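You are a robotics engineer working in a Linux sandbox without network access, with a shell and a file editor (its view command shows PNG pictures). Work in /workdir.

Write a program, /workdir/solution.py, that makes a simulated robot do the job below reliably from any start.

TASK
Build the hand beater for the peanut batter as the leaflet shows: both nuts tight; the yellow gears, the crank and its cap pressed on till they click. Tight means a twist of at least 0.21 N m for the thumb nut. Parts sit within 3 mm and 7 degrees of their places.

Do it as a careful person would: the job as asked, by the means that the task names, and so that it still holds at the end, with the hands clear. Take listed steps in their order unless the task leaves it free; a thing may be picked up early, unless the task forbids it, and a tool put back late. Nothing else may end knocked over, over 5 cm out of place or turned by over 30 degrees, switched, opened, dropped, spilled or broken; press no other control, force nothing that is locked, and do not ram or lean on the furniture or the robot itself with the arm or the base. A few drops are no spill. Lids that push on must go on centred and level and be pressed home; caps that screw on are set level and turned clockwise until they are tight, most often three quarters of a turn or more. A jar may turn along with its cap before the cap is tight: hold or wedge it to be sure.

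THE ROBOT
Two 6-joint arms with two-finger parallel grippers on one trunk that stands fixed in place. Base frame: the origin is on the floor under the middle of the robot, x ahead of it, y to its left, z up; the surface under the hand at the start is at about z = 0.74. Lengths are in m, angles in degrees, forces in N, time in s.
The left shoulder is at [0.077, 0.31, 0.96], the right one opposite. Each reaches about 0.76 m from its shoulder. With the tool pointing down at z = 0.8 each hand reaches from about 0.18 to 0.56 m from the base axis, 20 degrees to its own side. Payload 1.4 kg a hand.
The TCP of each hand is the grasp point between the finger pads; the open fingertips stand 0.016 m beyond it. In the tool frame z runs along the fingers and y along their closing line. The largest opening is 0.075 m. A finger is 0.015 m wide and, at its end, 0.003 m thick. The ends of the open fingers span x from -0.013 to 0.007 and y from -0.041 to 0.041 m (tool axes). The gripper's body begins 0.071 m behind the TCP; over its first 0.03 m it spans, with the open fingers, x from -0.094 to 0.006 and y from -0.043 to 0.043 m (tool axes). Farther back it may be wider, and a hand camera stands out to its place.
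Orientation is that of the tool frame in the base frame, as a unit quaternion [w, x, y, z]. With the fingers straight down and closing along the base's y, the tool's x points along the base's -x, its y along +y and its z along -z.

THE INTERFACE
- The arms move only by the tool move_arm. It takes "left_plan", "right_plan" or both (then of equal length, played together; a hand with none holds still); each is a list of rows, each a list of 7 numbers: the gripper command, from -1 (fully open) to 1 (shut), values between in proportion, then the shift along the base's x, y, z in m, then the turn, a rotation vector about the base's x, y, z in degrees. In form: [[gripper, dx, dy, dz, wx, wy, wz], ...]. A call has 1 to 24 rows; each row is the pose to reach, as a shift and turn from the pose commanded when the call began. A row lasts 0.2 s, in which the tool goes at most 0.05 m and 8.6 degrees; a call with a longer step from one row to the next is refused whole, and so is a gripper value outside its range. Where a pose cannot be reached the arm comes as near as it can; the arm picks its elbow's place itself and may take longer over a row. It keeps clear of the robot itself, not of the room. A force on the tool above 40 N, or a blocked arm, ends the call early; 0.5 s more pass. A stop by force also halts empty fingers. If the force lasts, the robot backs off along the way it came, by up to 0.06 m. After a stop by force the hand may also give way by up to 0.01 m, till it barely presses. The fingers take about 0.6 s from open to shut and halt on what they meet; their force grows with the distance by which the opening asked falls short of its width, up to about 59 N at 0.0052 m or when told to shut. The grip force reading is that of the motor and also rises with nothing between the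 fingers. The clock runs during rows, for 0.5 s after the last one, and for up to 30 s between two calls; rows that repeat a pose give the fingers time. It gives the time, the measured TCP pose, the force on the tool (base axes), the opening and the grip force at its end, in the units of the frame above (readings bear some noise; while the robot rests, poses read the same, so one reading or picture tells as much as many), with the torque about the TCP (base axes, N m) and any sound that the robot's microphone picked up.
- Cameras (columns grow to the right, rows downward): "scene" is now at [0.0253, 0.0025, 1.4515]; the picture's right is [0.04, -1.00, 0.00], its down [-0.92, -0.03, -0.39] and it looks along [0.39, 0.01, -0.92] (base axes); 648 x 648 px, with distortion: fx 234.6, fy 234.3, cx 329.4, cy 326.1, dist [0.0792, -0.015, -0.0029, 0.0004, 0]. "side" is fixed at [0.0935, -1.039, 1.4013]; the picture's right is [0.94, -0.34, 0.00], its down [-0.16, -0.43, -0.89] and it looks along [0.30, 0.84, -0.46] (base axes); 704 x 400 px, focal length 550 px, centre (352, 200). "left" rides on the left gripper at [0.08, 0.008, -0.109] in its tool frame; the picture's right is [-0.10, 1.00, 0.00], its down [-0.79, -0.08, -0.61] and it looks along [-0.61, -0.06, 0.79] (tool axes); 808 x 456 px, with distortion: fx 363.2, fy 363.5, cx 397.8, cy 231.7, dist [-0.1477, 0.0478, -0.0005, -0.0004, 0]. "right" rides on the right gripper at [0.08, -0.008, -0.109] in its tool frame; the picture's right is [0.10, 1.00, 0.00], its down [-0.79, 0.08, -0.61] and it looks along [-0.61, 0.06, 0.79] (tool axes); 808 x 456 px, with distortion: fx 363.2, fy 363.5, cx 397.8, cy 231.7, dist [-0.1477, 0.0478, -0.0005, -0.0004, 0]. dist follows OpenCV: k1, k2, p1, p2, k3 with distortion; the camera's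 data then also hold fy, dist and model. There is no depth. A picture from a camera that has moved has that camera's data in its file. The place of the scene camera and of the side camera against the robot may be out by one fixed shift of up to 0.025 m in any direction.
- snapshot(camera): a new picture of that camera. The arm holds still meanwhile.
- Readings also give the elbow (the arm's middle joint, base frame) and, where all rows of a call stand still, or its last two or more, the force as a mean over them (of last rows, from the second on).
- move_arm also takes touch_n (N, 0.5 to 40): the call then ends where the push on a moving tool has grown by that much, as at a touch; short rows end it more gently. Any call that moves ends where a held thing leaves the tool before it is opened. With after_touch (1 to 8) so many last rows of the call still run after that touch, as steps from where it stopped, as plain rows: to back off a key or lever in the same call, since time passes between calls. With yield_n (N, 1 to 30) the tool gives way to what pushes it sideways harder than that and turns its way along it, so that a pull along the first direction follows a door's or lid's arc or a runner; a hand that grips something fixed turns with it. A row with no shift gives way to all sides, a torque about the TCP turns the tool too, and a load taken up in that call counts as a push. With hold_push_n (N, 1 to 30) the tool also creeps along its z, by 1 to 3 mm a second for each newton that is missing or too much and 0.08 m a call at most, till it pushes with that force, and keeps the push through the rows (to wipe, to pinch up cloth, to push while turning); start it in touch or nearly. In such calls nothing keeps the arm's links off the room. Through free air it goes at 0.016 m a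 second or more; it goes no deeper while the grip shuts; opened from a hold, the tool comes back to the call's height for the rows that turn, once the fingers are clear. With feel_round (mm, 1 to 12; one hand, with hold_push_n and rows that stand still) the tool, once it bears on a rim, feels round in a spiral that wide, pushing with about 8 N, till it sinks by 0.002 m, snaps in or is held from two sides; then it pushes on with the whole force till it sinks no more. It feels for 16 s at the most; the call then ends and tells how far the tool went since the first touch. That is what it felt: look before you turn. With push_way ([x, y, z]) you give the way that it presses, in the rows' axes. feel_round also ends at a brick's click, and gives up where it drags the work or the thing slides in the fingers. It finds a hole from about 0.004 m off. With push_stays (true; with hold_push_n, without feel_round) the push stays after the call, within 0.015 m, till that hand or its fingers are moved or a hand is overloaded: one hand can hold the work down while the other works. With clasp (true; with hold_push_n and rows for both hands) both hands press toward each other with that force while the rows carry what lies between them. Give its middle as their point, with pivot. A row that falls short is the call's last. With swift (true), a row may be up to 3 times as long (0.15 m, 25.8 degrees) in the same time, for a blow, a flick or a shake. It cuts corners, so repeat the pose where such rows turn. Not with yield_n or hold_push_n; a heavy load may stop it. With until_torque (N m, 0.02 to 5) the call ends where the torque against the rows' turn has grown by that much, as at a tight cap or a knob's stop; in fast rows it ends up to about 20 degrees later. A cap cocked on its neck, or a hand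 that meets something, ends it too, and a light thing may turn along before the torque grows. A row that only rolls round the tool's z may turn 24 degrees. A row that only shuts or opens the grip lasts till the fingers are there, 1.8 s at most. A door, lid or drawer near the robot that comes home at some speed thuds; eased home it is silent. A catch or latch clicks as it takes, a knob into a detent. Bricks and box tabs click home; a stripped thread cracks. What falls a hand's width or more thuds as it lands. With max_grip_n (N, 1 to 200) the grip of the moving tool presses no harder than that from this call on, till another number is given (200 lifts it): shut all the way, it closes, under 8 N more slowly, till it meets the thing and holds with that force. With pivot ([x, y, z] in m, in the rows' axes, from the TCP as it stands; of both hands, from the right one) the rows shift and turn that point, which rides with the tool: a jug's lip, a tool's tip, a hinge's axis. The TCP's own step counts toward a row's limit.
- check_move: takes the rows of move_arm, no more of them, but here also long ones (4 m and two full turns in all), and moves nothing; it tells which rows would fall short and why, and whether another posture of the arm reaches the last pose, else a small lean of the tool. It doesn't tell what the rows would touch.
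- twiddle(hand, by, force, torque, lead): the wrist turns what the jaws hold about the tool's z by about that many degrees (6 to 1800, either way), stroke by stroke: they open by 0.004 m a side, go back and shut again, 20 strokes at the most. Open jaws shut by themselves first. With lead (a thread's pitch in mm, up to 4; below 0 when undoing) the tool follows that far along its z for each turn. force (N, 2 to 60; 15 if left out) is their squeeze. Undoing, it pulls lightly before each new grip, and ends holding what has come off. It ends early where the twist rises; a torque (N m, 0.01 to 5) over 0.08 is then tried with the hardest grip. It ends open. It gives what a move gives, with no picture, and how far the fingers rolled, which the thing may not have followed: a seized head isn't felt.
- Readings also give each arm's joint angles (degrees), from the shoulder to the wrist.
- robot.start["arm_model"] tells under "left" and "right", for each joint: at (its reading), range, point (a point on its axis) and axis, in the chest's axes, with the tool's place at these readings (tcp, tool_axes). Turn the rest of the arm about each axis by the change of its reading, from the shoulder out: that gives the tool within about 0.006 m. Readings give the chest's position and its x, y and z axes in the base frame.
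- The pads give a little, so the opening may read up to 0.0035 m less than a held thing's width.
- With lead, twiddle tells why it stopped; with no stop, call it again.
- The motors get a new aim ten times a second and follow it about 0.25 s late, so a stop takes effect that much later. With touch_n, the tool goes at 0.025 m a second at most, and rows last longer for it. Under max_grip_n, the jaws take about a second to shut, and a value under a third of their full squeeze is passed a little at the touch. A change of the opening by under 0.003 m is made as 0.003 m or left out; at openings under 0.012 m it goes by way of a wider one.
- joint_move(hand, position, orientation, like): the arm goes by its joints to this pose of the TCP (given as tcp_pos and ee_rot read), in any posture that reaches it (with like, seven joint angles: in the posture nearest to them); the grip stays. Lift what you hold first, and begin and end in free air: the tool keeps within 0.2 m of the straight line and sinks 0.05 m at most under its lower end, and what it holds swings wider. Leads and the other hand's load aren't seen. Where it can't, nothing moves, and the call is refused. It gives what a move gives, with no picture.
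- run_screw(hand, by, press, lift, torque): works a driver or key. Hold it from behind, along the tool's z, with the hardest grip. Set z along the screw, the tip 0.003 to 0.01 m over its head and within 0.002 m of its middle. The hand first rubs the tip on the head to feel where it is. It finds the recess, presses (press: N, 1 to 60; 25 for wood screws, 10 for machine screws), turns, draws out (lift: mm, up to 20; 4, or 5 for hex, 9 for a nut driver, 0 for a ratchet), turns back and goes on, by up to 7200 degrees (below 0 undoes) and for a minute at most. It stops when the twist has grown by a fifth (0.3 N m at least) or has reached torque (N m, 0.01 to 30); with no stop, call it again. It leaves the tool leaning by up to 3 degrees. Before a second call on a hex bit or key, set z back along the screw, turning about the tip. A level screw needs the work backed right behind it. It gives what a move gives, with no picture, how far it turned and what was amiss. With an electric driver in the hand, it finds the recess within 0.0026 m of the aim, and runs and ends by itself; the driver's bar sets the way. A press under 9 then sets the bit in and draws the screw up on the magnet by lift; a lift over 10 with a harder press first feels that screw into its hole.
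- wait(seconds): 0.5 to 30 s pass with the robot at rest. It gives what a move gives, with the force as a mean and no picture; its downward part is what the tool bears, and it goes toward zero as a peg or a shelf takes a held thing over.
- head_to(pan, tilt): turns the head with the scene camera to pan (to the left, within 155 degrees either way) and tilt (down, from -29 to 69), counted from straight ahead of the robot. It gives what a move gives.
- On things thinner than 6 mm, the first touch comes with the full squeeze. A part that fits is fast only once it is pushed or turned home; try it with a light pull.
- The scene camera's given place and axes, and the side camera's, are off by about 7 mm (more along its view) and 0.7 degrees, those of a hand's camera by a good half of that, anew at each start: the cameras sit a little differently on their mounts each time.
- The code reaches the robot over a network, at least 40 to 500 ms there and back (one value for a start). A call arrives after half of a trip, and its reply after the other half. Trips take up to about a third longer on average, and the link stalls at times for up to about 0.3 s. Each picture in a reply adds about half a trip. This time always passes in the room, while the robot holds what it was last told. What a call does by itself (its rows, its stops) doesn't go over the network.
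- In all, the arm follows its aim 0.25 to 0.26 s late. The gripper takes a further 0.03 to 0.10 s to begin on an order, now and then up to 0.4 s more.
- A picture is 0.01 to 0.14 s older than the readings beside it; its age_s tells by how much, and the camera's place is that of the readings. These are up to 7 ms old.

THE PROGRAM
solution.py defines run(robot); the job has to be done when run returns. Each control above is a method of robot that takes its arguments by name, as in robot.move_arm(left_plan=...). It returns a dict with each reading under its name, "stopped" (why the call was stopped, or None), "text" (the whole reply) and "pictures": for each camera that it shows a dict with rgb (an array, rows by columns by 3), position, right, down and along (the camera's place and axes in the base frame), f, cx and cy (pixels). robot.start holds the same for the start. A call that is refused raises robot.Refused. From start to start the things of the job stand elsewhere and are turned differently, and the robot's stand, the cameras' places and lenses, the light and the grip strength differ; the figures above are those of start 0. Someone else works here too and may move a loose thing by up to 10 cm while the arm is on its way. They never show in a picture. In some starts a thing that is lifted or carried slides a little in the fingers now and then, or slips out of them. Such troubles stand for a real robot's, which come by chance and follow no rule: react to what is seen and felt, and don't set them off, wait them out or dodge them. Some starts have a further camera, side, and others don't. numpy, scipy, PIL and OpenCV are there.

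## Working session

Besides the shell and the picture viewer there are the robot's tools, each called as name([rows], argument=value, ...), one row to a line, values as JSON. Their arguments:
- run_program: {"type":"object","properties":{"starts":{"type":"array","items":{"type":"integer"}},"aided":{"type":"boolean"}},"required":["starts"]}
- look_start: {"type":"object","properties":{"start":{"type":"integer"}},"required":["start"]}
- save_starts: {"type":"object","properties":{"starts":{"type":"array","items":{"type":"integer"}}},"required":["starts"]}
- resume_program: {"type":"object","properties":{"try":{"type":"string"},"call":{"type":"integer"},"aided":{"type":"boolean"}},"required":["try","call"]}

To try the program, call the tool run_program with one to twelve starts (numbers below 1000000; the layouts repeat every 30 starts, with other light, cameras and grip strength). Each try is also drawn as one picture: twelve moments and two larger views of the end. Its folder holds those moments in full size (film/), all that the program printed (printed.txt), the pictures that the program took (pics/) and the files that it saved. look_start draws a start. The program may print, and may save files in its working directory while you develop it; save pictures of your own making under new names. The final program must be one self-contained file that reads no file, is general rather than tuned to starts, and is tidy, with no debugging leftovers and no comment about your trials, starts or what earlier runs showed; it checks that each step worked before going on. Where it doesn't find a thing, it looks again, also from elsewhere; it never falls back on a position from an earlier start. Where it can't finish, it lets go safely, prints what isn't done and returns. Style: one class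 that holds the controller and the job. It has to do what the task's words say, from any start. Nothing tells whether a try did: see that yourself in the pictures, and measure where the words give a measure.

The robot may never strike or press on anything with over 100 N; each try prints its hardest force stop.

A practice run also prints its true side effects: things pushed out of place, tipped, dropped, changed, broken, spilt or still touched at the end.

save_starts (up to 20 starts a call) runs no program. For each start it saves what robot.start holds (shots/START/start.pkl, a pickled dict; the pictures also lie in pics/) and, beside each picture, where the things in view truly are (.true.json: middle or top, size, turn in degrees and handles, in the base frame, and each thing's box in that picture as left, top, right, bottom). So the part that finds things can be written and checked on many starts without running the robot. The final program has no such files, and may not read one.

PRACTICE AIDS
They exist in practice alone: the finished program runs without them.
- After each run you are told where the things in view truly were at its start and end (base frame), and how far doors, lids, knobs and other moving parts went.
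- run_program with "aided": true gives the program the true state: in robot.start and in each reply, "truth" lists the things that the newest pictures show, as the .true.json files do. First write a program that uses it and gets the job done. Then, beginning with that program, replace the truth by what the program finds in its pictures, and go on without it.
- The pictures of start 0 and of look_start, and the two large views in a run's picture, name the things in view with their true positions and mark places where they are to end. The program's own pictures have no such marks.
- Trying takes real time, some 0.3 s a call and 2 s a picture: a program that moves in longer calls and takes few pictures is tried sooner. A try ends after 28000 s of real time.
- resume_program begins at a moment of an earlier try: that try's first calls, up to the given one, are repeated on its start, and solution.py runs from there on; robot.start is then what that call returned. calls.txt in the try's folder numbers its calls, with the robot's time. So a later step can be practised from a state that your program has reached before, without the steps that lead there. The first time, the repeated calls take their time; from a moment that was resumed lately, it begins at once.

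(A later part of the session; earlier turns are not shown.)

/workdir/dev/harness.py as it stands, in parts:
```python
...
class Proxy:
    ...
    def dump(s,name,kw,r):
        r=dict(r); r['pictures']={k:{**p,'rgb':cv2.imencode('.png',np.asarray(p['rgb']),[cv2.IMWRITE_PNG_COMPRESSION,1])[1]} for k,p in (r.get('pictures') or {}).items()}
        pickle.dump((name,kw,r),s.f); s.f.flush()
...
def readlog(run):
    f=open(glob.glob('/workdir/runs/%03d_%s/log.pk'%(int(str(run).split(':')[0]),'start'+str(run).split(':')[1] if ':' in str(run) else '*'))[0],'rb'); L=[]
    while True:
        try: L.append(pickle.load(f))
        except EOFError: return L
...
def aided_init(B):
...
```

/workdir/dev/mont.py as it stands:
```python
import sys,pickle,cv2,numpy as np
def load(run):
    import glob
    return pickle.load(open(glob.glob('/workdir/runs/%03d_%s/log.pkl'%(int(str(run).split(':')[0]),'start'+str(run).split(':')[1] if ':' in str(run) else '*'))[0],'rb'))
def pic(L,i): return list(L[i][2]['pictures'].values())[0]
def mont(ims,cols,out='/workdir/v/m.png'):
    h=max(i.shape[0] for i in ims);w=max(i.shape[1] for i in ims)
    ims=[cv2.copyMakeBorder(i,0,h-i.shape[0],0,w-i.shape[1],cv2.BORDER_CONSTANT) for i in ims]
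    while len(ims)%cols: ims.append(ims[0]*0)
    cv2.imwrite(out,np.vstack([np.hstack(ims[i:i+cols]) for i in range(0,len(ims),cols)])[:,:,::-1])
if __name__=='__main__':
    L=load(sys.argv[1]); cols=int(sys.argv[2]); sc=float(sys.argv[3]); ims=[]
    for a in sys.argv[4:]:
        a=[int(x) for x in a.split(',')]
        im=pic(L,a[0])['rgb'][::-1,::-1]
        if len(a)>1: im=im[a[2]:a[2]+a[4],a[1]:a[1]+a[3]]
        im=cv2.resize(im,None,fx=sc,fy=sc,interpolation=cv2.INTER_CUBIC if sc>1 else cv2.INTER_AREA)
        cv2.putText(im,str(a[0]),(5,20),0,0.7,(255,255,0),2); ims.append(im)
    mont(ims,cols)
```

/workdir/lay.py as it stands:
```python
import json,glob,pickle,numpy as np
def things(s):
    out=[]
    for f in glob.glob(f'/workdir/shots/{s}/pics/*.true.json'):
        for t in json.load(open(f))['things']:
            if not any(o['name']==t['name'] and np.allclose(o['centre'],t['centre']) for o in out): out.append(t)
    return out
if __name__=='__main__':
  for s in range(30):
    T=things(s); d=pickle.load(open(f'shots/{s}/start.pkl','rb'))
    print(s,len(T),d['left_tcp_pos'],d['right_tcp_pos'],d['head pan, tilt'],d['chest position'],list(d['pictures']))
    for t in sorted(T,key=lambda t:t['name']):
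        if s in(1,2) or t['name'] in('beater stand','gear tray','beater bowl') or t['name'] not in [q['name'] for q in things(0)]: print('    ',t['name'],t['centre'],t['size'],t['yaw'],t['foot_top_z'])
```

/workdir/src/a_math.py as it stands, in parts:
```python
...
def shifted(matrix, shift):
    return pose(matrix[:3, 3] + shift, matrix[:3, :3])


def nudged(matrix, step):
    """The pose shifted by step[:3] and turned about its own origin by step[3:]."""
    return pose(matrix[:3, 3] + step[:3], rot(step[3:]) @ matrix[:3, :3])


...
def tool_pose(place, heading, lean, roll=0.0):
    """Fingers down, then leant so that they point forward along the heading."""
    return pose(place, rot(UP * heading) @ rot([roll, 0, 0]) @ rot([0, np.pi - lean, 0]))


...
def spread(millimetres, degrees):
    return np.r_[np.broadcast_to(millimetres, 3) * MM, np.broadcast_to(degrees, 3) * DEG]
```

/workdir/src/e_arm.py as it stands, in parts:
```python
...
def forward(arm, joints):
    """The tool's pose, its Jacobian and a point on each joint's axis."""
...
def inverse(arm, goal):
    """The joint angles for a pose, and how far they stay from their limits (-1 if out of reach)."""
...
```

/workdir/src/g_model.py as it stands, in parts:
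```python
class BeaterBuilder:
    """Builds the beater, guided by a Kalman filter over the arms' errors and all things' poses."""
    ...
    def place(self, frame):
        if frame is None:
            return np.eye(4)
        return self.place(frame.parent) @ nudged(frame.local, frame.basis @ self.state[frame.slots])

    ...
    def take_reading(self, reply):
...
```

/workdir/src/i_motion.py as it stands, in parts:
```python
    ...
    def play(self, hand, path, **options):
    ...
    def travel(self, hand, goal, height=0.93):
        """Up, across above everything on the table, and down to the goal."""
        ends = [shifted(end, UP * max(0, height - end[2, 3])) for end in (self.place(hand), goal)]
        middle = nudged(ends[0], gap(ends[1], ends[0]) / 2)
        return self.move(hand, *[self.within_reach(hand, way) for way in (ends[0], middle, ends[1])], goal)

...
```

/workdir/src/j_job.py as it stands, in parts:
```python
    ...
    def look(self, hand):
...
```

run_program(starts=[0], aided=true)

```text
start 0: the program ran to its end; ended at 55 s after 44 calls; force stops 0; side effects: beat bowl is still touched; picture: runs/007_start0/film.png
truly, at the start (base frame, m): beater stand middle [0.506, 0.018, 0.808], turned -82.0 degrees; beater bowl middle [0.412, 0.319, 0.778], turned -89.0 degrees; gear deck middle [0.608, -0.248, 0.771], turned -91.0 degrees; spacer sleeve middle [0.508, 0.215, 0.781], turned -89.0 degrees; beater whisk middle [0.598, 0.281, 0.795], turned -89.0 degrees; spacer sleeve middle [0.448, 0.215, 0.781], turned -89.0 degrees; beater whisk middle [0.598, 0.216, 0.795], turned -89.0 degrees; large gear middle [0.465, -0.182, 0.778], turned -91.0 degrees; gear bridge middle [0.533, -0.247, 0.767], turned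 -91.0 degrees; small gear middle [0.391, -0.171, 0.758], turned -91.0 degrees; thumb nut middle [0.389, -0.311, 0.755], turned -91.0 degrees; small gear middle [0.39, -0.241, 0.758], turned -91.0 degrees; thumb nut middle [0.388, -0.371, 0.755], turned -91.0 degrees; beater crank middle [0.464, -0.29, 0.767], turned -91.0 degrees; hub cap middle [0.463, -0.372, 0.755], turned -91.0 degrees; gear tray middle [0.499, -0.267, 0.749], turned -91.0 degrees
truly, at the end (base frame, m): beater stand middle [0.506, 0.018, 0.808], turned -82.0 degrees; beater bowl middle [0.503, 0.021, 0.788], turned -136.0 degrees; gear deck middle [0.608, -0.248, 0.771], turned -91.0 degrees; spacer sleeve middle [0.508, 0.215, 0.781], turned -89.0 degrees; beater whisk middle [0.598, 0.281, 0.795], turned -89.0 degrees; spacer sleeve middle [0.448, 0.215, 0.781], turned -89.0 degrees; beater whisk middle [0.598, 0.216, 0.795], turned -89.0 degrees; large gear middle [0.465, -0.182, 0.778], turned -91.0 degrees; gear bridge middle [0.533, -0.247, 0.767], turned -91.0 degrees; small gear middle [0.391, -0.171, 0.758], turned -91.0 degrees; thumb nut middle [0.389, -0.311, 0.755], turned -91.0 degrees; small gear middle [0.39, -0.241, 0.758], turned -91.0 degrees; thumb nut middle [0.388, -0.371, 0.755], turned -91.0 degrees; beater crank middle [0.464, -0.29, 0.767], turned -91.0 degrees; hub cap middle [0.463, -0.372, 0.755], turned -91.0 degrees; gear tray middle [0.499, -0.267, 0.749], turned -91.0 degrees
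   #27 l 1r d[2.8 -0.5 1.1 -0.2 -0.8 -0.1] z833.6 F[-5 4 -1] T[-0.09 0.03 0.01] o4.3/59 lag[-4.8 1.5 -5.1 0.3 1.4 0.2]  
   #28 l 1r d[1.8 -0.3 2.6 -0.1 -0.4 -0.0] z836.1 F[6 -6 -3] T[-0.07 0.18 0.00] o4.3/58 lag[-4.3 0.6 -5.1 0.1 1.2 0.2]  
   #29 l 1r d[0.2 0.7 1.0 0.1 -0.0 -0.0] z834.6 F[3 -3 -1] T[-0.06 0.10 0.03] o4.3/59 lag[-5.3 0.9 -7.6 0.1 1.5 0.2]  
   #30 l 1r d[1.0 0.2 2.0 0.0 -0.2 0.1] z834.5 F[-5 4 -2] T[-0.08 0.05 0.09] o4.3/59 lag[-6.0 1.3 -9.7 0.1 1.6 0.1]  
   #31 l 1r d[1.0 -0.0 2.0 0.0 -0.2 0.1] z834.9 F[-6 4 -2] T[-0.13 -0.01 0.02] o4.3/59 lag[-6.9 2.0 -11.3 0.2 1.8 0.1]  
   #32 l 1r d[0.9 -0.5 1.8 -0.0 -0.1 0.1] z836.0 F[-1 1 -2] T[-0.12 0.06 0.00] o4.3/59 lag[-6.8 2.7 -12.0 0.5 1.8 -0.1]  
   #33 l 1r d[0.2 -0.7 1.0 -0.2 -0.1 0.1] z838.8 F[-6 6 -2] T[-0.17 -0.02 -0.02] o4.3/59 lag[-6.2 1.3 -10.2 0.5 1.7 -0.3]  
   #34 fit left sta43 bow70 nut22 fin65 fin44
   #35 fit right sta65 bow61 fin54 fin76 fin71
   off seat bowl [ 1.64  1.02 15.41  0.15  0.02 -0.14] sd [0.21 0.19 0.21 0.12 0.12 0.64]
      truth bowl [509.  20. 798.] yaw -136.0 tilt 1 [27. 89.]
   #36 l 5r d[-8.0 1.2 -15.3 0.3 1.7 -0.2] z829.7 F[2 -1 -0] T[-0.05 0.08 -0.01] o4.3/59 lag[-3.5 2.5 -3.9 0.2 1.0 -0.1]  
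   #37 l 1r d[2.4 -2.0 2.4 -0.1 -0.7 0.0] z831.7 F[-3 3 -1] T[-0.09 0.10 -0.09] o4.3/59 lag[-4.5 2.7 -4.4 0.2 1.3 -0.1]  
   #38 l 1r d[1.1 -1.1 1.2 -0.1 -0.4 -0.0] z833.3 F[-0 1 -1] T[-0.06 0.09 -0.03] o4.3/59 lag[-4.1 2.0 -3.9 0.1 1.3 0.0]  
== CK over bowl 0 call 39 clock 50.7 pics 11
   #40 fit left sta41 bow71 nut25 fin66 fin43
   #41 fit right sta65 bow65 fin54 fin76 fin73
   off seat bowl [-0.55  1.06  9.22 -0.07  0.21 -0.02] sd [0.23 0.21 0.2  0.12 0.12 0.75]
      truth bowl [507.  20. 792.] yaw -136.0 tilt 1 [21. 83.]
   #42 l 4r d[-4.4 1.2 -15.7 0.1 1.2 -0.1] z829.1 F[-2 1 -2] T[-0.09 -0.02 -0.01] o4.3/59 lag[0.0 0.0 0.0 0.0 0.0 0.0] {'touch_n': 8} {'stopped': "stopped in row 2 (left hand): the force on the tool changed by as much as was asked; the commanded pose now lies on the row's line, as far along as the tool got", 'stopped in row 2 (left hand)': "the force on the tool changed by as much as was asked; the commanded pose now lies on the row's line, as far along as the tool got"}
   #43 fit left sta42 bow72 nut28 fin63 fin43
   #44 fit right sta66 bow66 fin57 fin76 fin70
   off seat bowl [-5.24  2.78  4.61  0.27  0.98 -0.01] sd [0.23 0.2  0.19 0.12 0.12 0.76]
      truth bowl [503.  21. 788.] yaw -136.0 tilt 1 [16. 79.]
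real 61 cpu 6 calls 44 pics 15
```

```bash
cd /workdir; head -38 runs/007_start0/printed.txt | cut -c1-170
```

```text
   #1 l 8r d[120.0 -165.9 -13.2 -5.1 -18.5 -29.6] z968.5 F[-2 1 -2] T[0.03 -0.01 -0.01] o75.0/0 lag[-3.6 2.1 -0.9 -0.1 0.3 0.5]  
   #2 r 8r d[73.7 -81.4 9.3 4.1 -18.5 29.8] z966.8 F[1 0 0] T[-0.01 0.05 -0.03] o75.0/0 lag[-0.2 2.3 -3.0 -0.2 0.2 0.1]  
['stand', 'bowl', 'deck', 'sleeve', 'whisk', 'sleeve', 'whisk', 'blue gear', 'bridge', 'yellow gear', 'nut', 'yellow gear', 'nut', 'crank', 'cap', 'tray', 'tray', 'rack']
   #4 fit left sta72 fin67 fin75 fin78 fin73
   #5 fit right sta64 yel21 fin78 fin68 fin73 fin76
   plan bowl left 1.97 [ 25.  -0. -45.]
   #6 l 8r d[28.8 -37.5 -108.3 -3.8 -11.9 28.7] z862.7 F[0 0 2] T[-0.03 0.12 -0.08] o22.5/0 lag[1.2 -2.0 1.6 -0.0 -0.4 -0.1]  
   #7 fit left sta68 fin59 fin72
   #8 l 4r d[-3.3 1.3 -32.9 0.0 0.1 0.1] z831.8 F[1 -1 2] T[0.02 0.10 -0.03] o22.5/0 lag[0.3 -1.9 3.6 -0.1 -0.3 -0.1]  
   #9 fit left sta67 fin60 fin57
   #10 l 4r d[0.2 -0.4 -11.4 0.0 -0.0 0.1] z818.7 F[0 1 0] T[0.00 0.09 -0.05] o22.5/0 lag[0.7 -1.7 1.9 -0.1 -0.3 -0.2]  
   #11 l 1r d[-0.5 1.1 -1.3 0.1 0.2 0.1] z816.7 F[0 0 2] T[-0.02 0.05 -0.07] o22.5/0 lag[0.2 -1.9 1.2 -0.2 -0.4 -0.3]  
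   #12 l 1r d[0.3 1.1 0.1 0.1 0.1 0.2] z815.4 F[-2 0 0] T[-0.01 -0.06 0.00] o22.5/0 lag[-1.0 -2.0 -0.2 -0.4 -0.2 -0.1]  
   #13 l 1r d[0.9 0.4 0.9 0.1 -0.1 -0.0] z815.4 F[-1 0 -0] T[-0.07 -0.04 0.02] o22.5/0 lag[-1.9 -0.5 -1.1 -0.2 -0.0 -0.1]  
   #14 l 1r d[0.9 -0.9 0.9 -0.1 -0.2 -0.0] z816.6 F[-1 -0 0] T[-0.08 -0.03 -0.03] o22.5/0 lag[-1.5 -0.3 -0.8 -0.1 0.1 0.0]  
   #15 l 1r d[-0.0 -0.9 0.1 -0.1 -0.1 -0.2] z817.1 F[-1 0 0] T[0.03 -0.02 0.01] o22.5/0 lag[-1.4 -0.2 -0.4 -0.1 0.2 0.0]  
   #16 l 1r d[-0.2 -0.7 -0.3 -0.0 -0.1 -0.1] z817.0 F[-1 1 0] T[0.01 0.00 -0.01] o22.5/0 lag[-1.2 0.1 -0.2 -0.1 0.3 0.2]  
   #17 l 1r d[-0.2 -0.7 -0.2 -0.0 -0.1 -0.2] z817.3 F[0 0 1] T[-0.01 -0.01 -0.02] o22.5/0 lag[0.7 -0.1 0.3 -0.0 -0.1 0.2]  
   #18 fit left sta67 fin61 fin53
   grasp miss [-1.66 -0.41 -0.43 -0.07  0.35  0.1 ]
   #19 l 2r d[0.0 0.0 0.0 0.0 0.0 0.0] z817.4 F[0 -1 3] T[0.28 0.13 0.09] o4.7/59 lag[1.4 1.2 0.4 0.2 -0.3 0.3]  
   #20 l 4r d[1.5 1.1 30.4 0.2 -0.4 0.3] z841.8 F[-0 -0 -5] T[-0.03 -0.11 -0.04] o4.3/58 lag[-5.0 1.2 -5.6 0.1 1.4 -0.2]  
   #21 fit left sta68 bow73 fin65 fin47
   in hand [-1.06 -5.51  4.88  3.73 -0.34 -2.61]
      truth bowl [409. 317. 798.] yaw -91.0 tilt 5 [21. 94.]
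   watch 45.0 0.3900000000000001
   #22 r 6r d[-28.5 83.1 -59.7 13.6 -20.0 16.4] z913.2 F[-0 -0 4] T[-0.07 0.14 -0.04] o75.0/0 lag[2.1 -3.1 3.2 0.0 0.1 -0.8]  
   #23 l 18r d[46.3 -293.0 -4.0 5.5 -2.1 -44.2] z840.0 F[-1 0 2] T[0.03 0.14 0.10] o4.3/59 lag[-3.6 1.1 -3.4 0.5 1.1 0.2]  
   #24 fit left sta41 bow72 nut29 nut27 cap25 fin66 fin43
   #25 fit right sta63 bow48 fin54 fin75 fin73
   off seat bowl [-5.64  1.73 16.43  0.14  1.2   0.21] sd [0.23 0.2  0.24 0.13 0.13 0.69]
      truth bowl [502.  20. 799.] yaw -136.0 tilt 1 [28. 91.]
   #26 l 2r d[-0.1 -0.2 -5.9 0.3 -0.2 0.1] z835.4 F[-6 7 -2] T[-0.22 0.07 0.03] o4.3/59 lag[-4.3 0.3 -2.1 0.2 1.2 0.0]  
   #27 l 1r d[2.8 -0.5 1.1 -0.2 -0.8 -0.1] z833.6 F[-5 4 -1] T[-0.09 0.03 0.01] o4.3/59 lag[-4.8 1.5 -5.1 0.3 1.4 0.2]  
   #28 l 1r d[1.8 -0.3 2.6 -0.1 -0.4 -0.0] z836.1 F[6 -6 -3] T[-0.07 0.18 0.00] o4.3/58 lag[-4.3 0.6 -5.1 0.1 1.2 0.2]  
   #29 l 1r d[0.2 0.7 1.0 0.1 -0.0 -0.0] z834.6 F[3 -3 -1] T[-0.06 0.10 0.03] o4.3/59 lag[-5.3 0.9 -7.6 0.1 1.5 0.2]  
   #30 l 1r d[1.0 0.2 2.0 0.0 -0.2 0.1] z834.5 F[-5 4 -2] T[-0.08 0.05 0.09] o4.3/59 lag[-6.0 1.3 -9.7 0.1 1.6 0.1]  
   #31 l 1r d[1.0 -0.0 2.0 0.0 -0.2 0.1] z834.9 F[-6 4 -2] T[-0.13 -0.01 0.02] o4.3/59 lag[-6.9 2.0 -11.3 0.2 1.8 0.1]  
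```

```bash
cd /workdir; cp dev/exp.py dev/exp1.py; cat > dev/exp.py <<'E'
from harness import *
def main(B):
    B.robot.verbose=False
    for h in B.hands: B.travel(h,tool_pose((.48,h.side*.12,.97),-h.side*25*DEG,32*DEG))
    q0={h.name:inverse(h.arm,h.aim)[0] for h in B.hands}; D=[]
    def go(seq):
        kw={}
        for h in B.hands:
            aims=[forward(h.arm,q0[h.name]+np.radians(d)*np.array([1,1,-1,1,1,1]))[0] for d in seq]
            kw[h.name+'_plan']=[[-1,*(gap(a,h.aim)/spread(1000,1)).tolist()] for a in aims]; h.aim=aims[-1]
        rec(B.robot.move_arm(**kw),'m')
    def rec(r,tag):
        B.take_reading(r); row=[tag,r['clock']]
        for h in B.hands:
            J=forward(h.arm,h.joints)[1]
            row.append(((inverse(h.arm,h.aim)[0]-q0[h.name])/DEG,(h.joints-q0[h.name])/DEG,np.array(r[h.name+'_joint angles'])[JOINTS]-q0[h.name]/DEG,J.T@np.r_[r[h.name+'_ft_force'],r[h.name+'_ft_torque']]))
        D.append(row)
    for d in list(np.arange(0,1.51,.1))+list(np.arange(1.4,-1.01,-.1)): go([d])
    for d in(2,-1):
        go([d])
        for k in range(3): rec(B.robot.wait(seconds=1),'w')
        for k in range(3): go([d])
    a=-1
    for b in(2,5,2,-1): go(np.linspace(a,b,16)[1:]); a=b
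    for c in(0,.2,.4,.2,0,0,0,0): go([c+(-1)**k*.8*(1-k/15) for k in range(16)])
    for c in(0,.2,.4,.2,0,0,0,0): go([c+(-1)**(k//2)*.7*(1-k//2/11) for k in range(24)])
    pickle.dump(D,open('D.pkl','wb'))
E
cat > dev/t7.py <<'E'
from lib import *
D=pickle.load(open(glob.glob(f'/workdir/runs/{sys.argv[1]}/D.pkl')[0],'rb'))
f=lambda v:' '.join(f'{x:5.2f}' for x in v)
for r in D:
    a,q,qr,t=r[2+int(sys.argv[2])]; print(r[0],'%5.1f'%a[0],'|',f((q+qr)/2*[1,1,-1,1,1,1]-a[0]),'|',f(t*[1,1,-1,1,1,1]))
E
```

```text
(no output)
```

run_program(starts=[0,5], aided=true)

```text
start 0: the program ran to its end; ended at 160 s after 77 calls; force stops 0; side effects: none; picture: runs/008_start0/film.png
truly, at the start (base frame, m): beater stand middle [0.506, 0.018, 0.808], turned -82.0 degrees; beater bowl middle [0.412, 0.319, 0.778], turned -89.0 degrees; gear deck middle [0.608, -0.248, 0.771], turned -91.0 degrees; spacer sleeve middle [0.508, 0.215, 0.781], turned -89.0 degrees; beater whisk middle [0.598, 0.281, 0.795], turned -89.0 degrees; spacer sleeve middle [0.448, 0.215, 0.781], turned -89.0 degrees; beater whisk middle [0.598, 0.216, 0.795], turned -89.0 degrees; large gear middle [0.465, -0.182, 0.778], turned -91.0 degrees; gear bridge middle [0.533, -0.247, 0.767], turned -91.0 degrees; small gear middle [0.391, -0.171, 0.758], turned -91.0 degrees; thumb nut middle [0.389, -0.311, 0.755], turned -91.0 degrees; small gear middle [0.39, -0.241, 0.758], turned -91.0 degrees; thumb nut middle [0.388, -0.371, 0.755], turned -91.0 degrees; beater crank middle [0.464, -0.29, 0.767], turned -91.0 degrees; hub cap middle [0.463, -0.372, 0.755], turned -91.0 degrees; gear tray middle [0.499, -0.267, 0.749], turned -91.0 degrees
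truly, at the end (base frame, m): beater stand middle [0.506, 0.018, 0.808], turned -82.0 degrees; beater bowl middle [0.412, 0.319, 0.778], turned -89.0 degrees; gear deck middle [0.608, -0.248, 0.771], turned -91.0 degrees; spacer sleeve middle [0.508, 0.215, 0.781], turned -89.0 degrees; beater whisk middle [0.598, 0.281, 0.795], turned -89.0 degrees; spacer sleeve middle [0.448, 0.215, 0.781], turned -89.0 degrees; beater whisk middle [0.598, 0.216, 0.795], turned -89.0 degrees; large gear middle [0.465, -0.182, 0.778], turned -91.0 degrees; gear bridge middle [0.533, -0.247, 0.767], turned -91.0 degrees; small gear middle [0.391, -0.171, 0.758], turned -91.0 degrees; thumb nut middle [0.389, -0.311, 0.755], turned -91.0 degrees; small gear middle [0.39, -0.241, 0.758], turned -91.0 degrees; thumb nut middle [0.388, -0.371, 0.755], turned -91.0 degrees; beater crank middle [0.464, -0.29, 0.767], turned -91.0 degrees; hub cap middle [0.463, -0.372, 0.755], turned -91.0 degrees; gear tray middle [0.499, -0.267, 0.749], turned -91.0 degrees
real 80 cpu 1 calls 77 pics 0

start 5: the program ran to its end; ended at 144 s after 77 calls; force stops 0; side effects: none; picture: runs/008_start5/film.png
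truly, at the start (base frame, m): beater stand middle [0.498, 0.076, 0.808], turned -94.0 degrees; beater bowl middle [0.424, 0.391, 0.778], turned -89.0 degrees; gear deck middle [0.604, -0.206, 0.771], turned -93.0 degrees; spacer sleeve middle [0.521, 0.288, 0.781], turned -89.0 degrees; beater whisk middle [0.61, 0.355, 0.795], turned -89.0 degrees; spacer sleeve middle [0.461, 0.286, 0.781], turned -89.0 degrees; beater whisk middle [0.611, 0.29, 0.795], turned -89.0 degrees; large gear middle [0.465, -0.133, 0.778], turned -93.0 degrees; gear bridge middle [0.529, -0.202, 0.767], turned -93.0 degrees; small gear middle [0.391, -0.119, 0.758], turned -93.0 degrees; thumb nut middle [0.383, -0.258, 0.755], turned -93.0 degrees; small gear middle [0.387, -0.188, 0.758], turned -93.0 degrees; thumb nut middle [0.379, -0.318, 0.755], turned -93.0 degrees; beater crank middle [0.459, -0.241, 0.767], turned -93.0 degrees; hub cap middle [0.454, -0.323, 0.755], turned -93.0 degrees; whisk tray middle [0.499, 0.387, 0.778], turned -89.0 degrees
truly, at the end (base frame, m): beater stand middle [0.498, 0.076, 0.808], turned -94.0 degrees; beater bowl middle [0.424, 0.391, 0.778], turned -89.0 degrees; gear deck middle [0.604, -0.206, 0.771], turned -93.0 degrees; spacer sleeve middle [0.521, 0.288, 0.781], turned -89.0 degrees; beater whisk middle [0.61, 0.355, 0.795], turned -89.0 degrees; spacer sleeve middle [0.461, 0.286, 0.781], turned -89.0 degrees; beater whisk middle [0.611, 0.29, 0.795], turned -89.0 degrees; large gear middle [0.465, -0.133, 0.778], turned -93.0 degrees; gear bridge middle [0.529, -0.202, 0.767], turned -93.0 degrees; small gear middle [0.391, -0.119, 0.758], turned -93.0 degrees; thumb nut middle [0.383, -0.258, 0.755], turned -93.0 degrees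; small gear middle [0.387, -0.188, 0.758], turned -93.0 degrees; thumb nut middle [0.379, -0.318, 0.755], turned -93.0 degrees; beater crank middle [0.459, -0.241, 0.767], turned -93.0 degrees; hub cap middle [0.454, -0.323, 0.755], turned -93.0 degrees; gear tray middle [0.495, -0.22, 0.749], turned -93.0 degrees
real 72 cpu 1 calls 77 pics 0
```

```bash
cd /workdir/dev; python3 t7.py 008_start0 0
```

```text
m  -0.0 | -0.39 -0.03 -0.10 -0.09 -0.46 -0.39 | -0.18  0.21 -0.76  0.61  0.02 -0.03
m   0.1 | -0.48 -0.12 -0.14 -0.24 -0.51 -0.43 |  0.23  0.15 -0.51  0.38 -0.09  0.02
m   0.2 | -0.34 -0.19 -0.26 -0.34 -0.42 -0.38 | -0.64 -1.49  1.95 -0.98  0.16 -0.13
m   0.3 | -0.38 -0.31 -0.39 -0.45 -0.57 -0.40 | -0.21 -0.10 -0.04  0.12  0.02 -0.04
m   0.4 | -0.45 -0.39 -0.46 -0.54 -0.66 -0.48 | -0.41 -0.28  0.49 -0.31  0.10 -0.08
m   0.5 | -0.37 -0.11 -0.08 -0.01 -0.40 -0.27 |  0.64  0.03 -0.11  0.09 -0.27  0.08
m   0.6 | -0.35 -0.16 -0.13 -0.12 -0.41 -0.26 |  0.05  0.20 -0.90  0.74 -0.05 -0.03
m   0.7 | -0.36 -0.27 -0.17 -0.21 -0.49 -0.28 | -0.20 -0.13 -0.34  0.39  0.08 -0.05
m   0.8 | -0.24 -0.31 -0.21 -0.25 -0.50 -0.28 | -0.21  0.40 -1.05  0.77  0.08 -0.05
m   0.9 | -0.16 -0.48 -0.40 -0.43 -0.48 -0.16 | -0.50 -0.70  0.80 -0.35  0.15 -0.12
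m   1.0 | -0.29 -0.16 -0.05 -0.01 -0.45 -0.07 |  0.26  0.64 -1.17  0.76 -0.15  0.01
m   1.1 | -0.10 -0.25 -0.04 -0.12 -0.42 -0.01 | -0.16 -0.47  1.19 -0.83  0.03 -0.11
m   1.2 | -0.25 -0.35 -0.16 -0.23 -0.53 -0.11 | -0.08  0.43 -0.68  0.40 -0.00 -0.02
m   1.3 | -0.18 -0.35 -0.20 -0.27 -0.55 -0.10 | -0.33  0.18 -0.67  0.54  0.09 -0.05
m   1.4 | -0.18 -0.44 -0.31 -0.38 -0.57 -0.11 | -0.08 -0.21 -0.13  0.23  0.03 -0.04
m   1.5 |  0.01 -0.17  0.15  0.02 -0.03  0.00 | -0.58 -0.53  1.80 -1.40  0.13  0.02
m   1.4 |  0.03 -0.08  0.19  0.12 -0.05  0.09 |  0.12  0.46 -0.94  0.63 -0.09  0.02
m   1.3 |  0.04  0.04  0.36  0.28  0.05  0.22 | -0.13 -0.04  0.22 -0.20  0.05  0.01
m   1.2 |  0.02  0.13  0.41  0.34  0.06  0.26 |  0.26  0.03  0.05 -0.07 -0.10  0.07
m   1.1 |  0.13  0.22  0.49  0.43  0.22  0.37 |  0.11 -0.24  0.21 -0.06 -0.03  0.03
m   1.0 |  0.20  0.33  0.60  0.53  0.30  0.40 |  0.27 -0.12  0.22 -0.14 -0.07  0.04
m   0.9 |  0.15  0.27  0.28  0.31  0.24  0.18 |  0.21 -0.88  2.09 -1.48 -0.01 -0.02
m   0.8 |  0.23  0.36  0.36  0.40  0.24  0.27 |  0.21 -0.30  0.83 -0.60 -0.05  0.04
m   0.7 |  0.20  0.44  0.43  0.48  0.23  0.27 |  0.53 -0.49  1.02 -0.71 -0.15  0.08
m   0.6 |  0.15  0.53  0.52  0.58  0.32  0.38 |  0.17 -0.08  0.62 -0.54 -0.07  0.09
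m   0.5 |  0.07  0.42  0.19  0.32  0.11  0.16 | -0.01  0.13  0.04 -0.11  0.01  0.03
m   0.4 |  0.04  0.56  0.32  0.41  0.12  0.15 |  0.04 -0.05  0.24 -0.19  0.01  0.03
m   0.3 |  0.14  0.66  0.42  0.51  0.22  0.25 |  0.12  0.13 -0.04 -0.01 -0.01  0.06
m   0.2 |  0.21  0.42  0.22  0.28  0.33  0.32 |  0.40 -1.06  2.62 -1.86 -0.13  0.00
m   0.1 |  0.14  0.52 -0.01  0.16  0.33  0.37 |  0.41 -0.15  0.74 -0.60 -0.13  0.05
m  -0.0 |  0.22  0.66  0.15  0.34  0.41  0.46 |  0.27  0.44 -0.34  0.09 -0.07 -0.01
m  -0.1 |  0.11  0.26 -0.42 -0.29  0.26  0.09 |  0.29  0.54 -0.40  0.07 -0.08  0.06
m  -0.2 |  0.07  0.37 -0.29 -0.16  0.34  0.08 |  0.48  0.10  0.32 -0.36 -0.17  0.04
m  -0.3 |  0.17  0.47 -0.19 -0.06  0.49  0.18 |  0.04  0.39 -0.32  0.09  0.00  0.02
m  -0.4 |  0.22  0.45 -0.12  0.02  0.48  0.26 | -0.10  1.38 -2.68  1.74  0.05  0.02
m  -0.5 |  0.12  0.51 -0.00  0.07  0.49  0.23 |  0.16  1.09 -0.68  0.08 -0.05  0.06
m  -0.6 |  0.04  0.33 -0.20 -0.13  0.21 -0.03 |  0.15 -0.08  0.83 -0.72 -0.06  0.05
m  -0.7 |  0.05  0.41 -0.14 -0.29  0.25  0.09 |  0.11 -0.99  2.55 -1.79  0.04 -0.03
m  -0.8 |  0.19  0.55 -0.00 -0.13  0.34  0.19 |  0.16 -0.31  0.96 -0.72 -0.01 -0.00
m  -0.9 |  0.12  0.54  0.04 -0.09  0.43  0.23 |  0.41 -0.19  1.02 -0.85 -0.09  0.06
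m  -1.0 |  0.25  0.39 -0.16 -0.21  0.32  0.20 | -0.11 -0.73  3.32 -2.66  0.08  0.10
m   2.0 |  0.02 -0.65 -1.19 -1.24  0.04  0.00 | -0.37  1.28 -2.94  2.12  0.08 -0.08
w   2.0 |  0.00 -0.79 -1.31 -1.36 -0.06 -0.01 |  0.01  0.64 -1.22  0.81  0.01 -0.05
w   2.0 |  0.01 -0.78 -1.31 -1.36 -0.06 -0.01 | -0.17  0.10 -0.66  0.54  0.05 -0.04
w   2.0 |  0.01 -0.77 -1.24 -1.35 -0.06 -0.01 | -0.59  0.21 -0.74  0.57  0.23 -0.10
m   2.0 |  0.01 -0.72 -1.24 -1.35 -0.06 -0.00 | -0.12  0.54 -0.98  0.62  0.01 -0.03
m   2.0 |  0.01 -0.72 -1.24 -1.35 -0.06 -0.00 |  0.02  0.46 -1.02  0.68 -0.02 -0.03
m   2.0 |  0.01 -0.72 -1.24 -1.35 -0.06 -0.00 | -0.15  0.75 -1.47  0.98  0.04 -0.04
m  -1.0 |  0.34  0.69  0.31  0.34  0.49  0.39 |  0.33  0.40  0.39 -0.58 -0.08  0.13
w  -1.0 |  0.34  0.72  0.30  0.27  0.56  0.50 | -0.07 -0.15  0.79 -0.65  0.00 -0.01
w  -1.0 |  0.34  0.72  0.32  0.28  0.56  0.50 |  0.50 -0.17  0.65 -0.51 -0.15  0.08
w  -1.0 |  0.33  0.71  0.31  0.28  0.56  0.49 | -0.00  0.16  0.61 -0.65  0.02  0.00
m  -1.0 |  0.33  0.71  0.31  0.28  0.56  0.49 |  0.10  0.02  0.40 -0.37 -0.02  0.02
m  -1.0 |  0.33  0.71  0.31  0.28  0.56  0.49 |  0.35  0.18  0.45 -0.49 -0.14  0.06
m  -1.0 |  0.33  0.71  0.32  0.29  0.56  0.49 |  0.27 -0.32  0.88 -0.62 -0.09  0.04
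m   2.0 | -0.25 -0.54 -0.41 -0.56 -0.41 -0.28 |  0.23 -1.55  3.16 -2.19 -0.11  0.03
m   5.0 | -0.36 -0.65 -0.81 -0.65 -0.73 -0.39 |  0.31 -0.17 -0.55  0.67 -0.13  0.01
m   2.0 |  0.23  0.43 -0.21 -0.06  0.38  0.41 |  0.05  1.16 -2.49  1.70 -0.02  0.07
m  -1.0 | -0.05  0.02 -0.13  0.29  0.18 -0.02 | -0.13 -1.04  3.37 -2.56  0.14 -0.10
m  -0.0 | -0.15 -0.23 -0.40 -0.18 -0.10  0.01 |  0.32 -0.11  0.21 -0.16 -0.14  0.02
m   0.2 | -0.08 -0.17 -0.54 -0.52 -0.17 -0.15 |  0.20  0.30 -0.10 -0.10 -0.07  0.02
m   0.4 | -0.17 -0.05 -0.46 -0.30 -0.13 -0.09 |  0.12  0.40 -0.39  0.17 -0.05  0.02
m   0.2 | -0.08 -0.09 -0.16 -0.15 -0.03  0.00 |  0.16 -0.24  0.22 -0.07 -0.04  0.01
m  -0.0 |  0.05  0.00 -0.07  0.04  0.11  0.13 | -0.35 -0.07 -0.11  0.16  0.10 -0.04
m  -0.0 | -0.08 -0.16 -0.18 -0.14  0.02  0.02 | -0.17  0.30 -0.71  0.53  0.08 -0.04
m  -0.0 | -0.05  0.05 -0.02  0.10  0.06 -0.01 | -0.19 -0.24  0.09  0.06  0.07 -0.01
m  -0.0 | -0.15 -0.04 -0.13  0.01 -0.15 -0.25 | -0.15  0.12 -0.27  0.19  0.08  0.02
m  -0.0 | -0.09  0.06  0.09  0.15 -0.12 -0.07 |  0.31 -0.48  0.33 -0.06 -0.09 -0.00
m   0.2 | -0.04  0.05 -0.15  0.00 -0.02 -0.13 | -0.41 -0.32  0.58 -0.38  0.15 -0.06
m   0.4 | -0.08  0.15 -0.38 -0.25  0.09 -0.04 |  0.10  0.22  0.17 -0.26 -0.04  0.03
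m   0.2 | -0.16 -0.12 -0.65 -0.56 -0.05 -0.07 |  0.07 -0.47  0.56 -0.28 -0.04 -0.01
m  -0.0 | -0.17  0.05 -0.52 -0.40 -0.24 -0.09 |  0.11  0.31 -0.52  0.31 -0.04 -0.03
m  -0.0 | -0.06  0.19 -0.11 -0.06 -0.01 -0.12 | -0.28  0.08 -0.26  0.18  0.08 -0.02
m  -0.0 | -0.15 -0.20 -0.55 -0.32 -0.22 -0.08 |  0.34  0.19 -0.59  0.46 -0.13  0.00
m  -0.0 | -0.06  0.07  0.10  0.03 -0.12  0.22 | -0.05 -0.24  0.38 -0.25  0.02  0.04
```

```bash
cd /workdir/dev; cat > t7.py <<'E'
from harness import *
out=[]
for run in('8:0','8:5'):
    L=readlog(run)
    for h in('left','right'):
        aim=np.array(L[0][2][h+'_tcp_pos']); o=[]
        for n,kw,r in L[1:]:
            d=np.array(kw[h+'_plan'][-1][1:4]) if h+'_plan' in kw else np.zeros(3); aim=aim+d
            o.append((n[0],d*1e3,(r[h+'_tcp_pos']-aim)*1e3))
        out.append(o)
f=lambda v:' '.join(f'{x:4.1f}' for x in v)
for i,a in enumerate(zip(*out)):
    if i<12 or 17<i<28 or i>41: print(a[0][0],f(a[0][1]),'||',' | '.join(f(x[2]) for x in a))
print(L[-1][2]['text'])
E
python3 t7.py
```

```text
m 222.6 -337.3 -1.1 ||  1.0  2.1  0.1 |  0.0 -0.1  0.0 | -0.2  2.7  4.0 | -0.1 -0.1  0.0
m  0.0  0.0  0.0 ||  1.0  2.0  0.2 | -1.8  1.8 -2.3 | -0.1  2.7  4.0 | -2.9 -1.8  1.6
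m -0.0  0.0 -0.0 ||  1.0  1.9  0.2 | -1.8  1.9 -2.2 | -0.0  2.5  4.0 | -2.9 -1.8  1.7
m -0.2 -0.6 -0.3 ||  1.2  2.3  0.6 | -1.6  1.3 -1.8 |  0.2  2.4  3.3 | -2.2 -1.7  2.1
m -0.2 -0.6 -0.3 ||  1.0  1.3  0.7 | -1.1  0.9 -1.0 |  0.5  2.5  3.3 | -1.1 -1.4  2.6
m -0.2 -0.6 -0.3 ||  0.9  1.4  1.1 | -0.8  0.2 -0.7 |  1.0  2.2  1.6 | -0.7 -1.5  1.6
m -0.2 -0.6 -0.3 ||  1.1  1.6  1.5 | -0.6 -0.4 -0.2 |  0.6  1.6  2.1 | -0.5 -1.5  2.2
m -0.2 -0.6 -0.3 ||  0.6  1.9  0.8 | -0.1 -0.4  0.5 |  0.6  1.1  2.3 | -0.8 -0.9  2.4
m -0.2 -0.6 -0.3 ||  0.8  1.4  0.9 | -0.1 -0.2  1.0 |  0.2  0.9  2.8 | -0.6 -1.5  2.7
m -0.2 -0.6 -0.3 ||  0.8  1.6  1.4 |  1.3  0.2  1.3 | -0.4 -0.1  1.5 |  0.4 -1.3  1.0
m -0.2 -0.6 -0.3 ||  0.3  0.4  1.4 |  0.7 -0.6  0.4 |  0.2  0.3  0.9 |  0.0 -0.7  1.3
m -0.2 -0.6 -0.3 ||  0.0  0.1  1.9 |  0.3  0.1 -0.4 | -0.1 -0.0  1.2 |  0.1 -1.1  1.5
m  0.2  0.6  0.3 ||  0.3 -0.6  1.6 | -0.1 -0.0  1.4 | -0.3 -0.1  2.7 | -0.2  0.6  1.1
m  0.2  0.6  0.3 ||  0.4 -0.7  1.6 | -0.3  0.4  0.9 | -0.7 -1.2  2.4 |  0.2  0.7  1.1
m  0.2  0.6  0.3 ||  0.4 -0.4  0.9 | -0.5  1.1  0.9 | -0.2 -1.2  2.1 | -0.1  1.4  0.7
m  0.2  0.6  0.3 ||  0.1 -1.0  0.5 | -0.2  0.7  0.2 | -0.5 -1.7  1.7 |  0.0  1.3  0.4
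m  0.2  0.6  0.3 ||  0.1 -1.2  0.2 | -0.7  0.5 -2.1 | -0.6 -1.8  1.3 |  0.0  1.4  0.4
m  0.2  0.6  0.3 || -0.2 -0.9 -0.9 | -1.1  1.2 -2.6 | -0.1 -1.0  1.0 | -0.2  2.0 -0.1
m  0.2  0.6  0.3 || -0.3 -1.2 -1.3 | -1.1  0.9 -2.9 |  0.8 -0.4  0.6 |  0.0  1.5 -0.6
m  0.2  0.6  0.3 || -0.3 -1.0 -1.6 | -0.5  0.6 -1.8 |  0.4 -0.8 -0.6 |  0.6  0.4 -1.8
m  0.2  0.6  0.3 || -0.3 -0.9 -1.9 | -0.5  0.8 -2.5 |  0.8  0.3 -0.7 |  0.2  0.7 -1.7
m  0.2  0.6  0.3 || -0.4 -0.5 -2.3 | -0.8  1.5 -2.6 |  0.5 -0.1 -0.6 |  0.2  0.9 -2.2
m  0.2  0.6  0.3 || -0.1 -1.4 -3.2 |  0.4  0.7 -2.5 |  1.2 -1.2 -2.9 |  0.2  0.8 -2.2
m -6.1 -16.8 -10.0 ||  0.1 -0.1  0.2 | -0.1 -1.9  1.6 |  0.5 -1.0  2.0 |  1.2 -2.4  0.2
w  0.0  0.0  0.0 || -0.0 -0.1  0.4 |  0.0 -2.0  1.8 |  0.5 -1.0  1.8 |  1.3 -2.4  0.4
w  0.0  0.0  0.0 || -0.0 -0.2  0.4 |  0.1 -1.9  1.8 |  0.5 -1.0  1.8 |  1.3 -2.3  0.4
w  0.0  0.0  0.0 ||  0.1 -0.2  0.4 |  0.1 -1.9  1.8 |  0.5 -1.0  1.8 |  1.4 -2.3  0.5
m  0.0  0.0  0.0 ||  0.1 -0.3  0.4 |  1.0 -3.2  1.6 |  0.5 -1.0  1.8 |  1.4 -2.3  0.5
m  0.0  0.0  0.0 ||  0.1 -0.3  0.4 |  0.4 -2.1  1.9 |  0.5 -1.0  1.8 |  1.4 -2.3  0.5
m  0.0  0.0  0.0 ||  0.1 -0.3  0.4 |  0.4 -2.0  1.9 |  0.5 -1.0  1.8 |  1.4 -2.2  0.5
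m  6.1 16.8 10.0 || -0.3 -1.7 -3.7 | -0.3 -0.3 -3.3 | -0.5 -1.3 -3.1 |  1.3 -1.6 -3.3
w  0.0  0.0  0.0 || -0.2 -1.7 -4.1 | -0.5 -0.3 -3.3 | -0.3 -0.9 -3.2 |  1.5 -1.3 -4.1
w  0.0  0.0  0.0 || -0.2 -1.7 -4.0 | -0.5 -0.4 -3.2 | -0.3 -0.9 -3.2 |  1.5 -1.4 -4.1
w  0.0  0.0  0.0 || -0.2 -1.6 -4.0 | -0.5 -0.4 -3.2 | -0.3 -0.9 -3.2 |  1.5 -1.4 -4.1
m  0.0  0.0  0.0 || -0.2 -1.6 -4.0 | -0.5 -0.4 -3.2 | -0.3 -0.9 -3.2 |  1.5 -1.4 -4.1
m  0.0  0.0  0.0 || -0.2 -1.6 -4.0 | -0.4 -0.5 -3.2 | -0.3 -0.8 -3.2 |  1.4 -1.5 -4.1
m  0.0  0.0  0.0 || -0.2 -1.6 -3.9 | -0.4 -0.5 -3.2 | -0.3 -0.8 -3.2 |  1.4 -1.5 -4.1
m -6.1 -16.8 -10.0 ||  0.9  0.6  2.7 |  0.2 -1.4  0.6 | -0.4  1.2  0.5 |  0.3 -1.5  2.3
m -7.1 -16.4 -9.8 || -0.2  1.2  1.3 |  1.3 -1.1  1.4 | -1.1  1.4  0.8 |  1.2 -0.4  2.1
m  7.1 16.4  9.8 || -0.7 -0.8 -4.1 | -0.7  0.1 -3.1 |  0.8 -0.1 -3.7 | -0.1  0.0 -3.2
m  6.1 16.8 10.0 || -1.1  1.2 -1.1 |  0.4  0.9 -3.8 |  0.0 -0.1 -2.7 | -0.6 -0.4 -3.3
m -1.9 -5.6 -3.4 || -0.4  1.0 -0.3 | -0.2 -0.2 -0.1 | -0.8  0.8 -0.4 | -0.3 -0.7 -2.3
m -0.4 -1.1 -0.7 ||  0.2  0.3 -0.9 | -0.5 -1.7 -1.0 |  0.9  0.7 -0.6 |  0.6 -0.9 -0.1
m -0.4 -1.1 -0.7 || -0.1  1.2 -2.0 | -0.3 -0.5 -0.4 |  0.5  1.1 -1.3 |  0.7 -0.5 -1.2
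m  0.4  1.1  0.7 ||  0.4  0.5  0.3 |  0.1 -0.5 -0.3 | -0.1  0.2 -0.4 |  0.3  0.2 -1.2
m  0.4  1.1  0.7 || -0.3 -0.2 -0.3 |  0.2 -0.0  0.6 | -0.3  0.4 -0.6 |  0.0 -0.6 -1.4
m  0.0  0.0  0.0 ||  0.1  0.5  0.2 |  0.4 -0.4 -0.8 | -0.0  0.3  0.1 | -0.1 -1.0 -0.1
m  0.0  0.0  0.0 || -0.1  0.4 -0.6 | -0.5 -0.5 -0.9 | -0.8  0.7 -0.7 |  0.5 -0.5  0.1
m  0.0  0.0  0.0 || -0.1  0.8 -0.6 |  0.8 -1.4  0.3 |  0.4  0.0 -0.9 |  0.6 -0.4  0.2
m  0.0  0.0  0.0 ||  0.1  0.5 -0.1 |  0.3 -0.4 -1.2 |  0.1  0.6 -0.2 |  0.2 -0.8 -1.4
m -0.4 -1.1 -0.7 || -0.3  0.4 -1.3 |  0.8 -1.6 -0.8 |  1.0  0.9 -0.2 |  0.0  0.1 -0.0
m -0.4 -1.1 -0.7 ||  0.1  1.1 -2.7 | -0.3 -1.2 -0.4 | -0.1  0.2 -0.1 | -0.4 -0.2 -0.8
m  0.4  1.1  0.7 || -0.1  1.1 -2.1 | -0.3 -0.9 -2.5 |  0.6  1.2 -2.4 | -1.2 -0.6 -3.2
m  0.4  1.1  0.7 ||  0.1  0.7 -2.6 | -0.5 -0.3 -2.0 |  0.2  1.0 -0.9 | -0.2 -0.6 -1.2
m  0.0  0.0  0.0 ||  0.2  0.4 -1.8 |  0.1 -0.4 -0.5 | -0.3  0.8 -1.1 |  0.3 -0.7 -1.9
m  0.0  0.0  0.0 || -0.6  0.7 -1.0 |  0.1 -0.7 -1.0 | -0.2  0.7  0.1 | -0.1  0.2 -1.1
m  0.0  0.0  0.0 ||  0.5 -0.3  0.1 |  0.1 -0.7  0.5 |  0.6  0.8 -0.1 |  0.5  0.3 -1.7
clock: 143.7
left_tcp_pos: [0.4854, 0.1177, 0.9815]
left_ee_rot: [0.287, 0.21, 0.933, -0.063]
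left_ft_force: [-2.8, 1.7, -1.3]
left_ft_torque: [-0.01, -0.01, 0.01]
left_opening: 0.075
left_finger_force: 0.1
left_joint angles: [23.0, 20.4, 0.0, 83.9, 41.5, 88.8, -2.0]
left_elbow: [0.163, 0.2563, 1.2069]
right_tcp_pos: [0.4861, -0.1184, 0.9798]
right_ee_rot: [0.287, -0.206, 0.933, 0.062]
right_ft_force: [0.5, 0.4, 0.0]
right_ft_torque: [0.0, 0.0, 0.02]
right_opening: 0.075
right_finger_force: 0.1
right_joint angles: [22.9, 20.5, 0.0, 84.2, 41.2, 89.0, -1.8]
right_elbow: [0.1642, -0.2562, 1.2069]
left joints allow a turn about the tool's z of: [120.0, -120.0]
right joints allow a turn about the tool's z of: [120.0, -120.0]
chest position: [-0.0001, -0.0, 0.9598]
chest axes: [[1.0, 0.0, 0.0], [0.0, 1.0, 0.0], [0.0, 0.0, 1.0]]
head pan, tilt: [7.6, 59.6]
```

```bash
cd /workdir; cat > dev/exp.py <<'E'
from harness import *
def main(B):
    aided_init(B); h=B.right; D=[]
    S=B.place(B.stand)
    g=tool_pose(S[:3,3]+[0,0,.165],30*DEG,30*DEG); B.travel(h,g); B.look(h); B.robot.verbose=False; BeaterBuilder.note=lambda *a:None
    base=h.aim; rng=np.random.default_rng(0)
    def spiral(n,amp,step,z): return [np.array([np.cos(k*step),np.sin(k*step),z*np.cos(k*step)])*amp*MM*(1-(k+1)/n) for k in range(n)]
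    for name,w in(('none',[np.zeros(3)]),('90/16/4',spiral(16,4,np.pi/2,0)),('120/12/4',spiral(12,4,2.1,0)),('144/16/5z',spiral(16,5,2.5,1)),('120/24/4z',spiral(24,4,2.1,1))):
        E=[];E2=[]
        for k in range(9):
            a=shifted(base,rng.normal(0,1.5,3)*MM); B.play(h,[shifted(a,d) for d in w]); p=B.place(h); B.look(h); E.append(gap(B.place(h),a)/U); E2.append(gap(B.place(h),p)/U)
        print(name,np.mean(E,0),np.std(E,0),'pred',np.sqrt(np.mean(np.square(E2),0))[:3])
    B.robot.verbose=True; h.grip=1
    B.travel(h,tool_pose(S[:3,3]+[0,0,.028],15*DEG,30*DEG)); base=h.aim
    def go(d):
        B.play(h,[nudged(h.aim,gap(nudged(base,np.array(d)*U),h.aim)*k/4) for k in(1,2,3,4)]); r=B.take_reading(B.robot.wait(seconds=2))
        D.append((gap(h.aim,h.local),inverse(h.arm,h.aim)[0]-h.joints,forward(h.arm,h.joints)[1],np.r_[r['right_ft_force'],r['right_ft_torque']],gap(h.local,base),{k:v for k,v in r.items() if 'mean' in k}))
    for z in(0,5,10,15,20,30): go([0,0,-z,0,0,0])
    for ax in range(6):
        for sg in(1,-1): go(np.array([0,0,-30,0,0,0])+np.eye(6)[ax]*sg*(6 if ax<3 else 3))
    go([0,0,-30,0,0,0]); B.look(h); print(B.state[h.slots[-6:]]/U)
    go([0,0,-45,0,0,0]); go([0,0,-60,0,0,0]); go([0,0,5,0,0,0])
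    for n in(8,20):
        B.play(h,[h.aim]*20,hold_push_n=n,push_way=[0,0,-1]); print(gap(h.local,base)/U,B.robot.last['text'][:300]); B.play(h,[h.aim]); print(gap(h.local,base)/U); go([0,0,5,0,0,0])
    pickle.dump(D,open('D.pkl','wb'))
E
```

```text
(no output)
```

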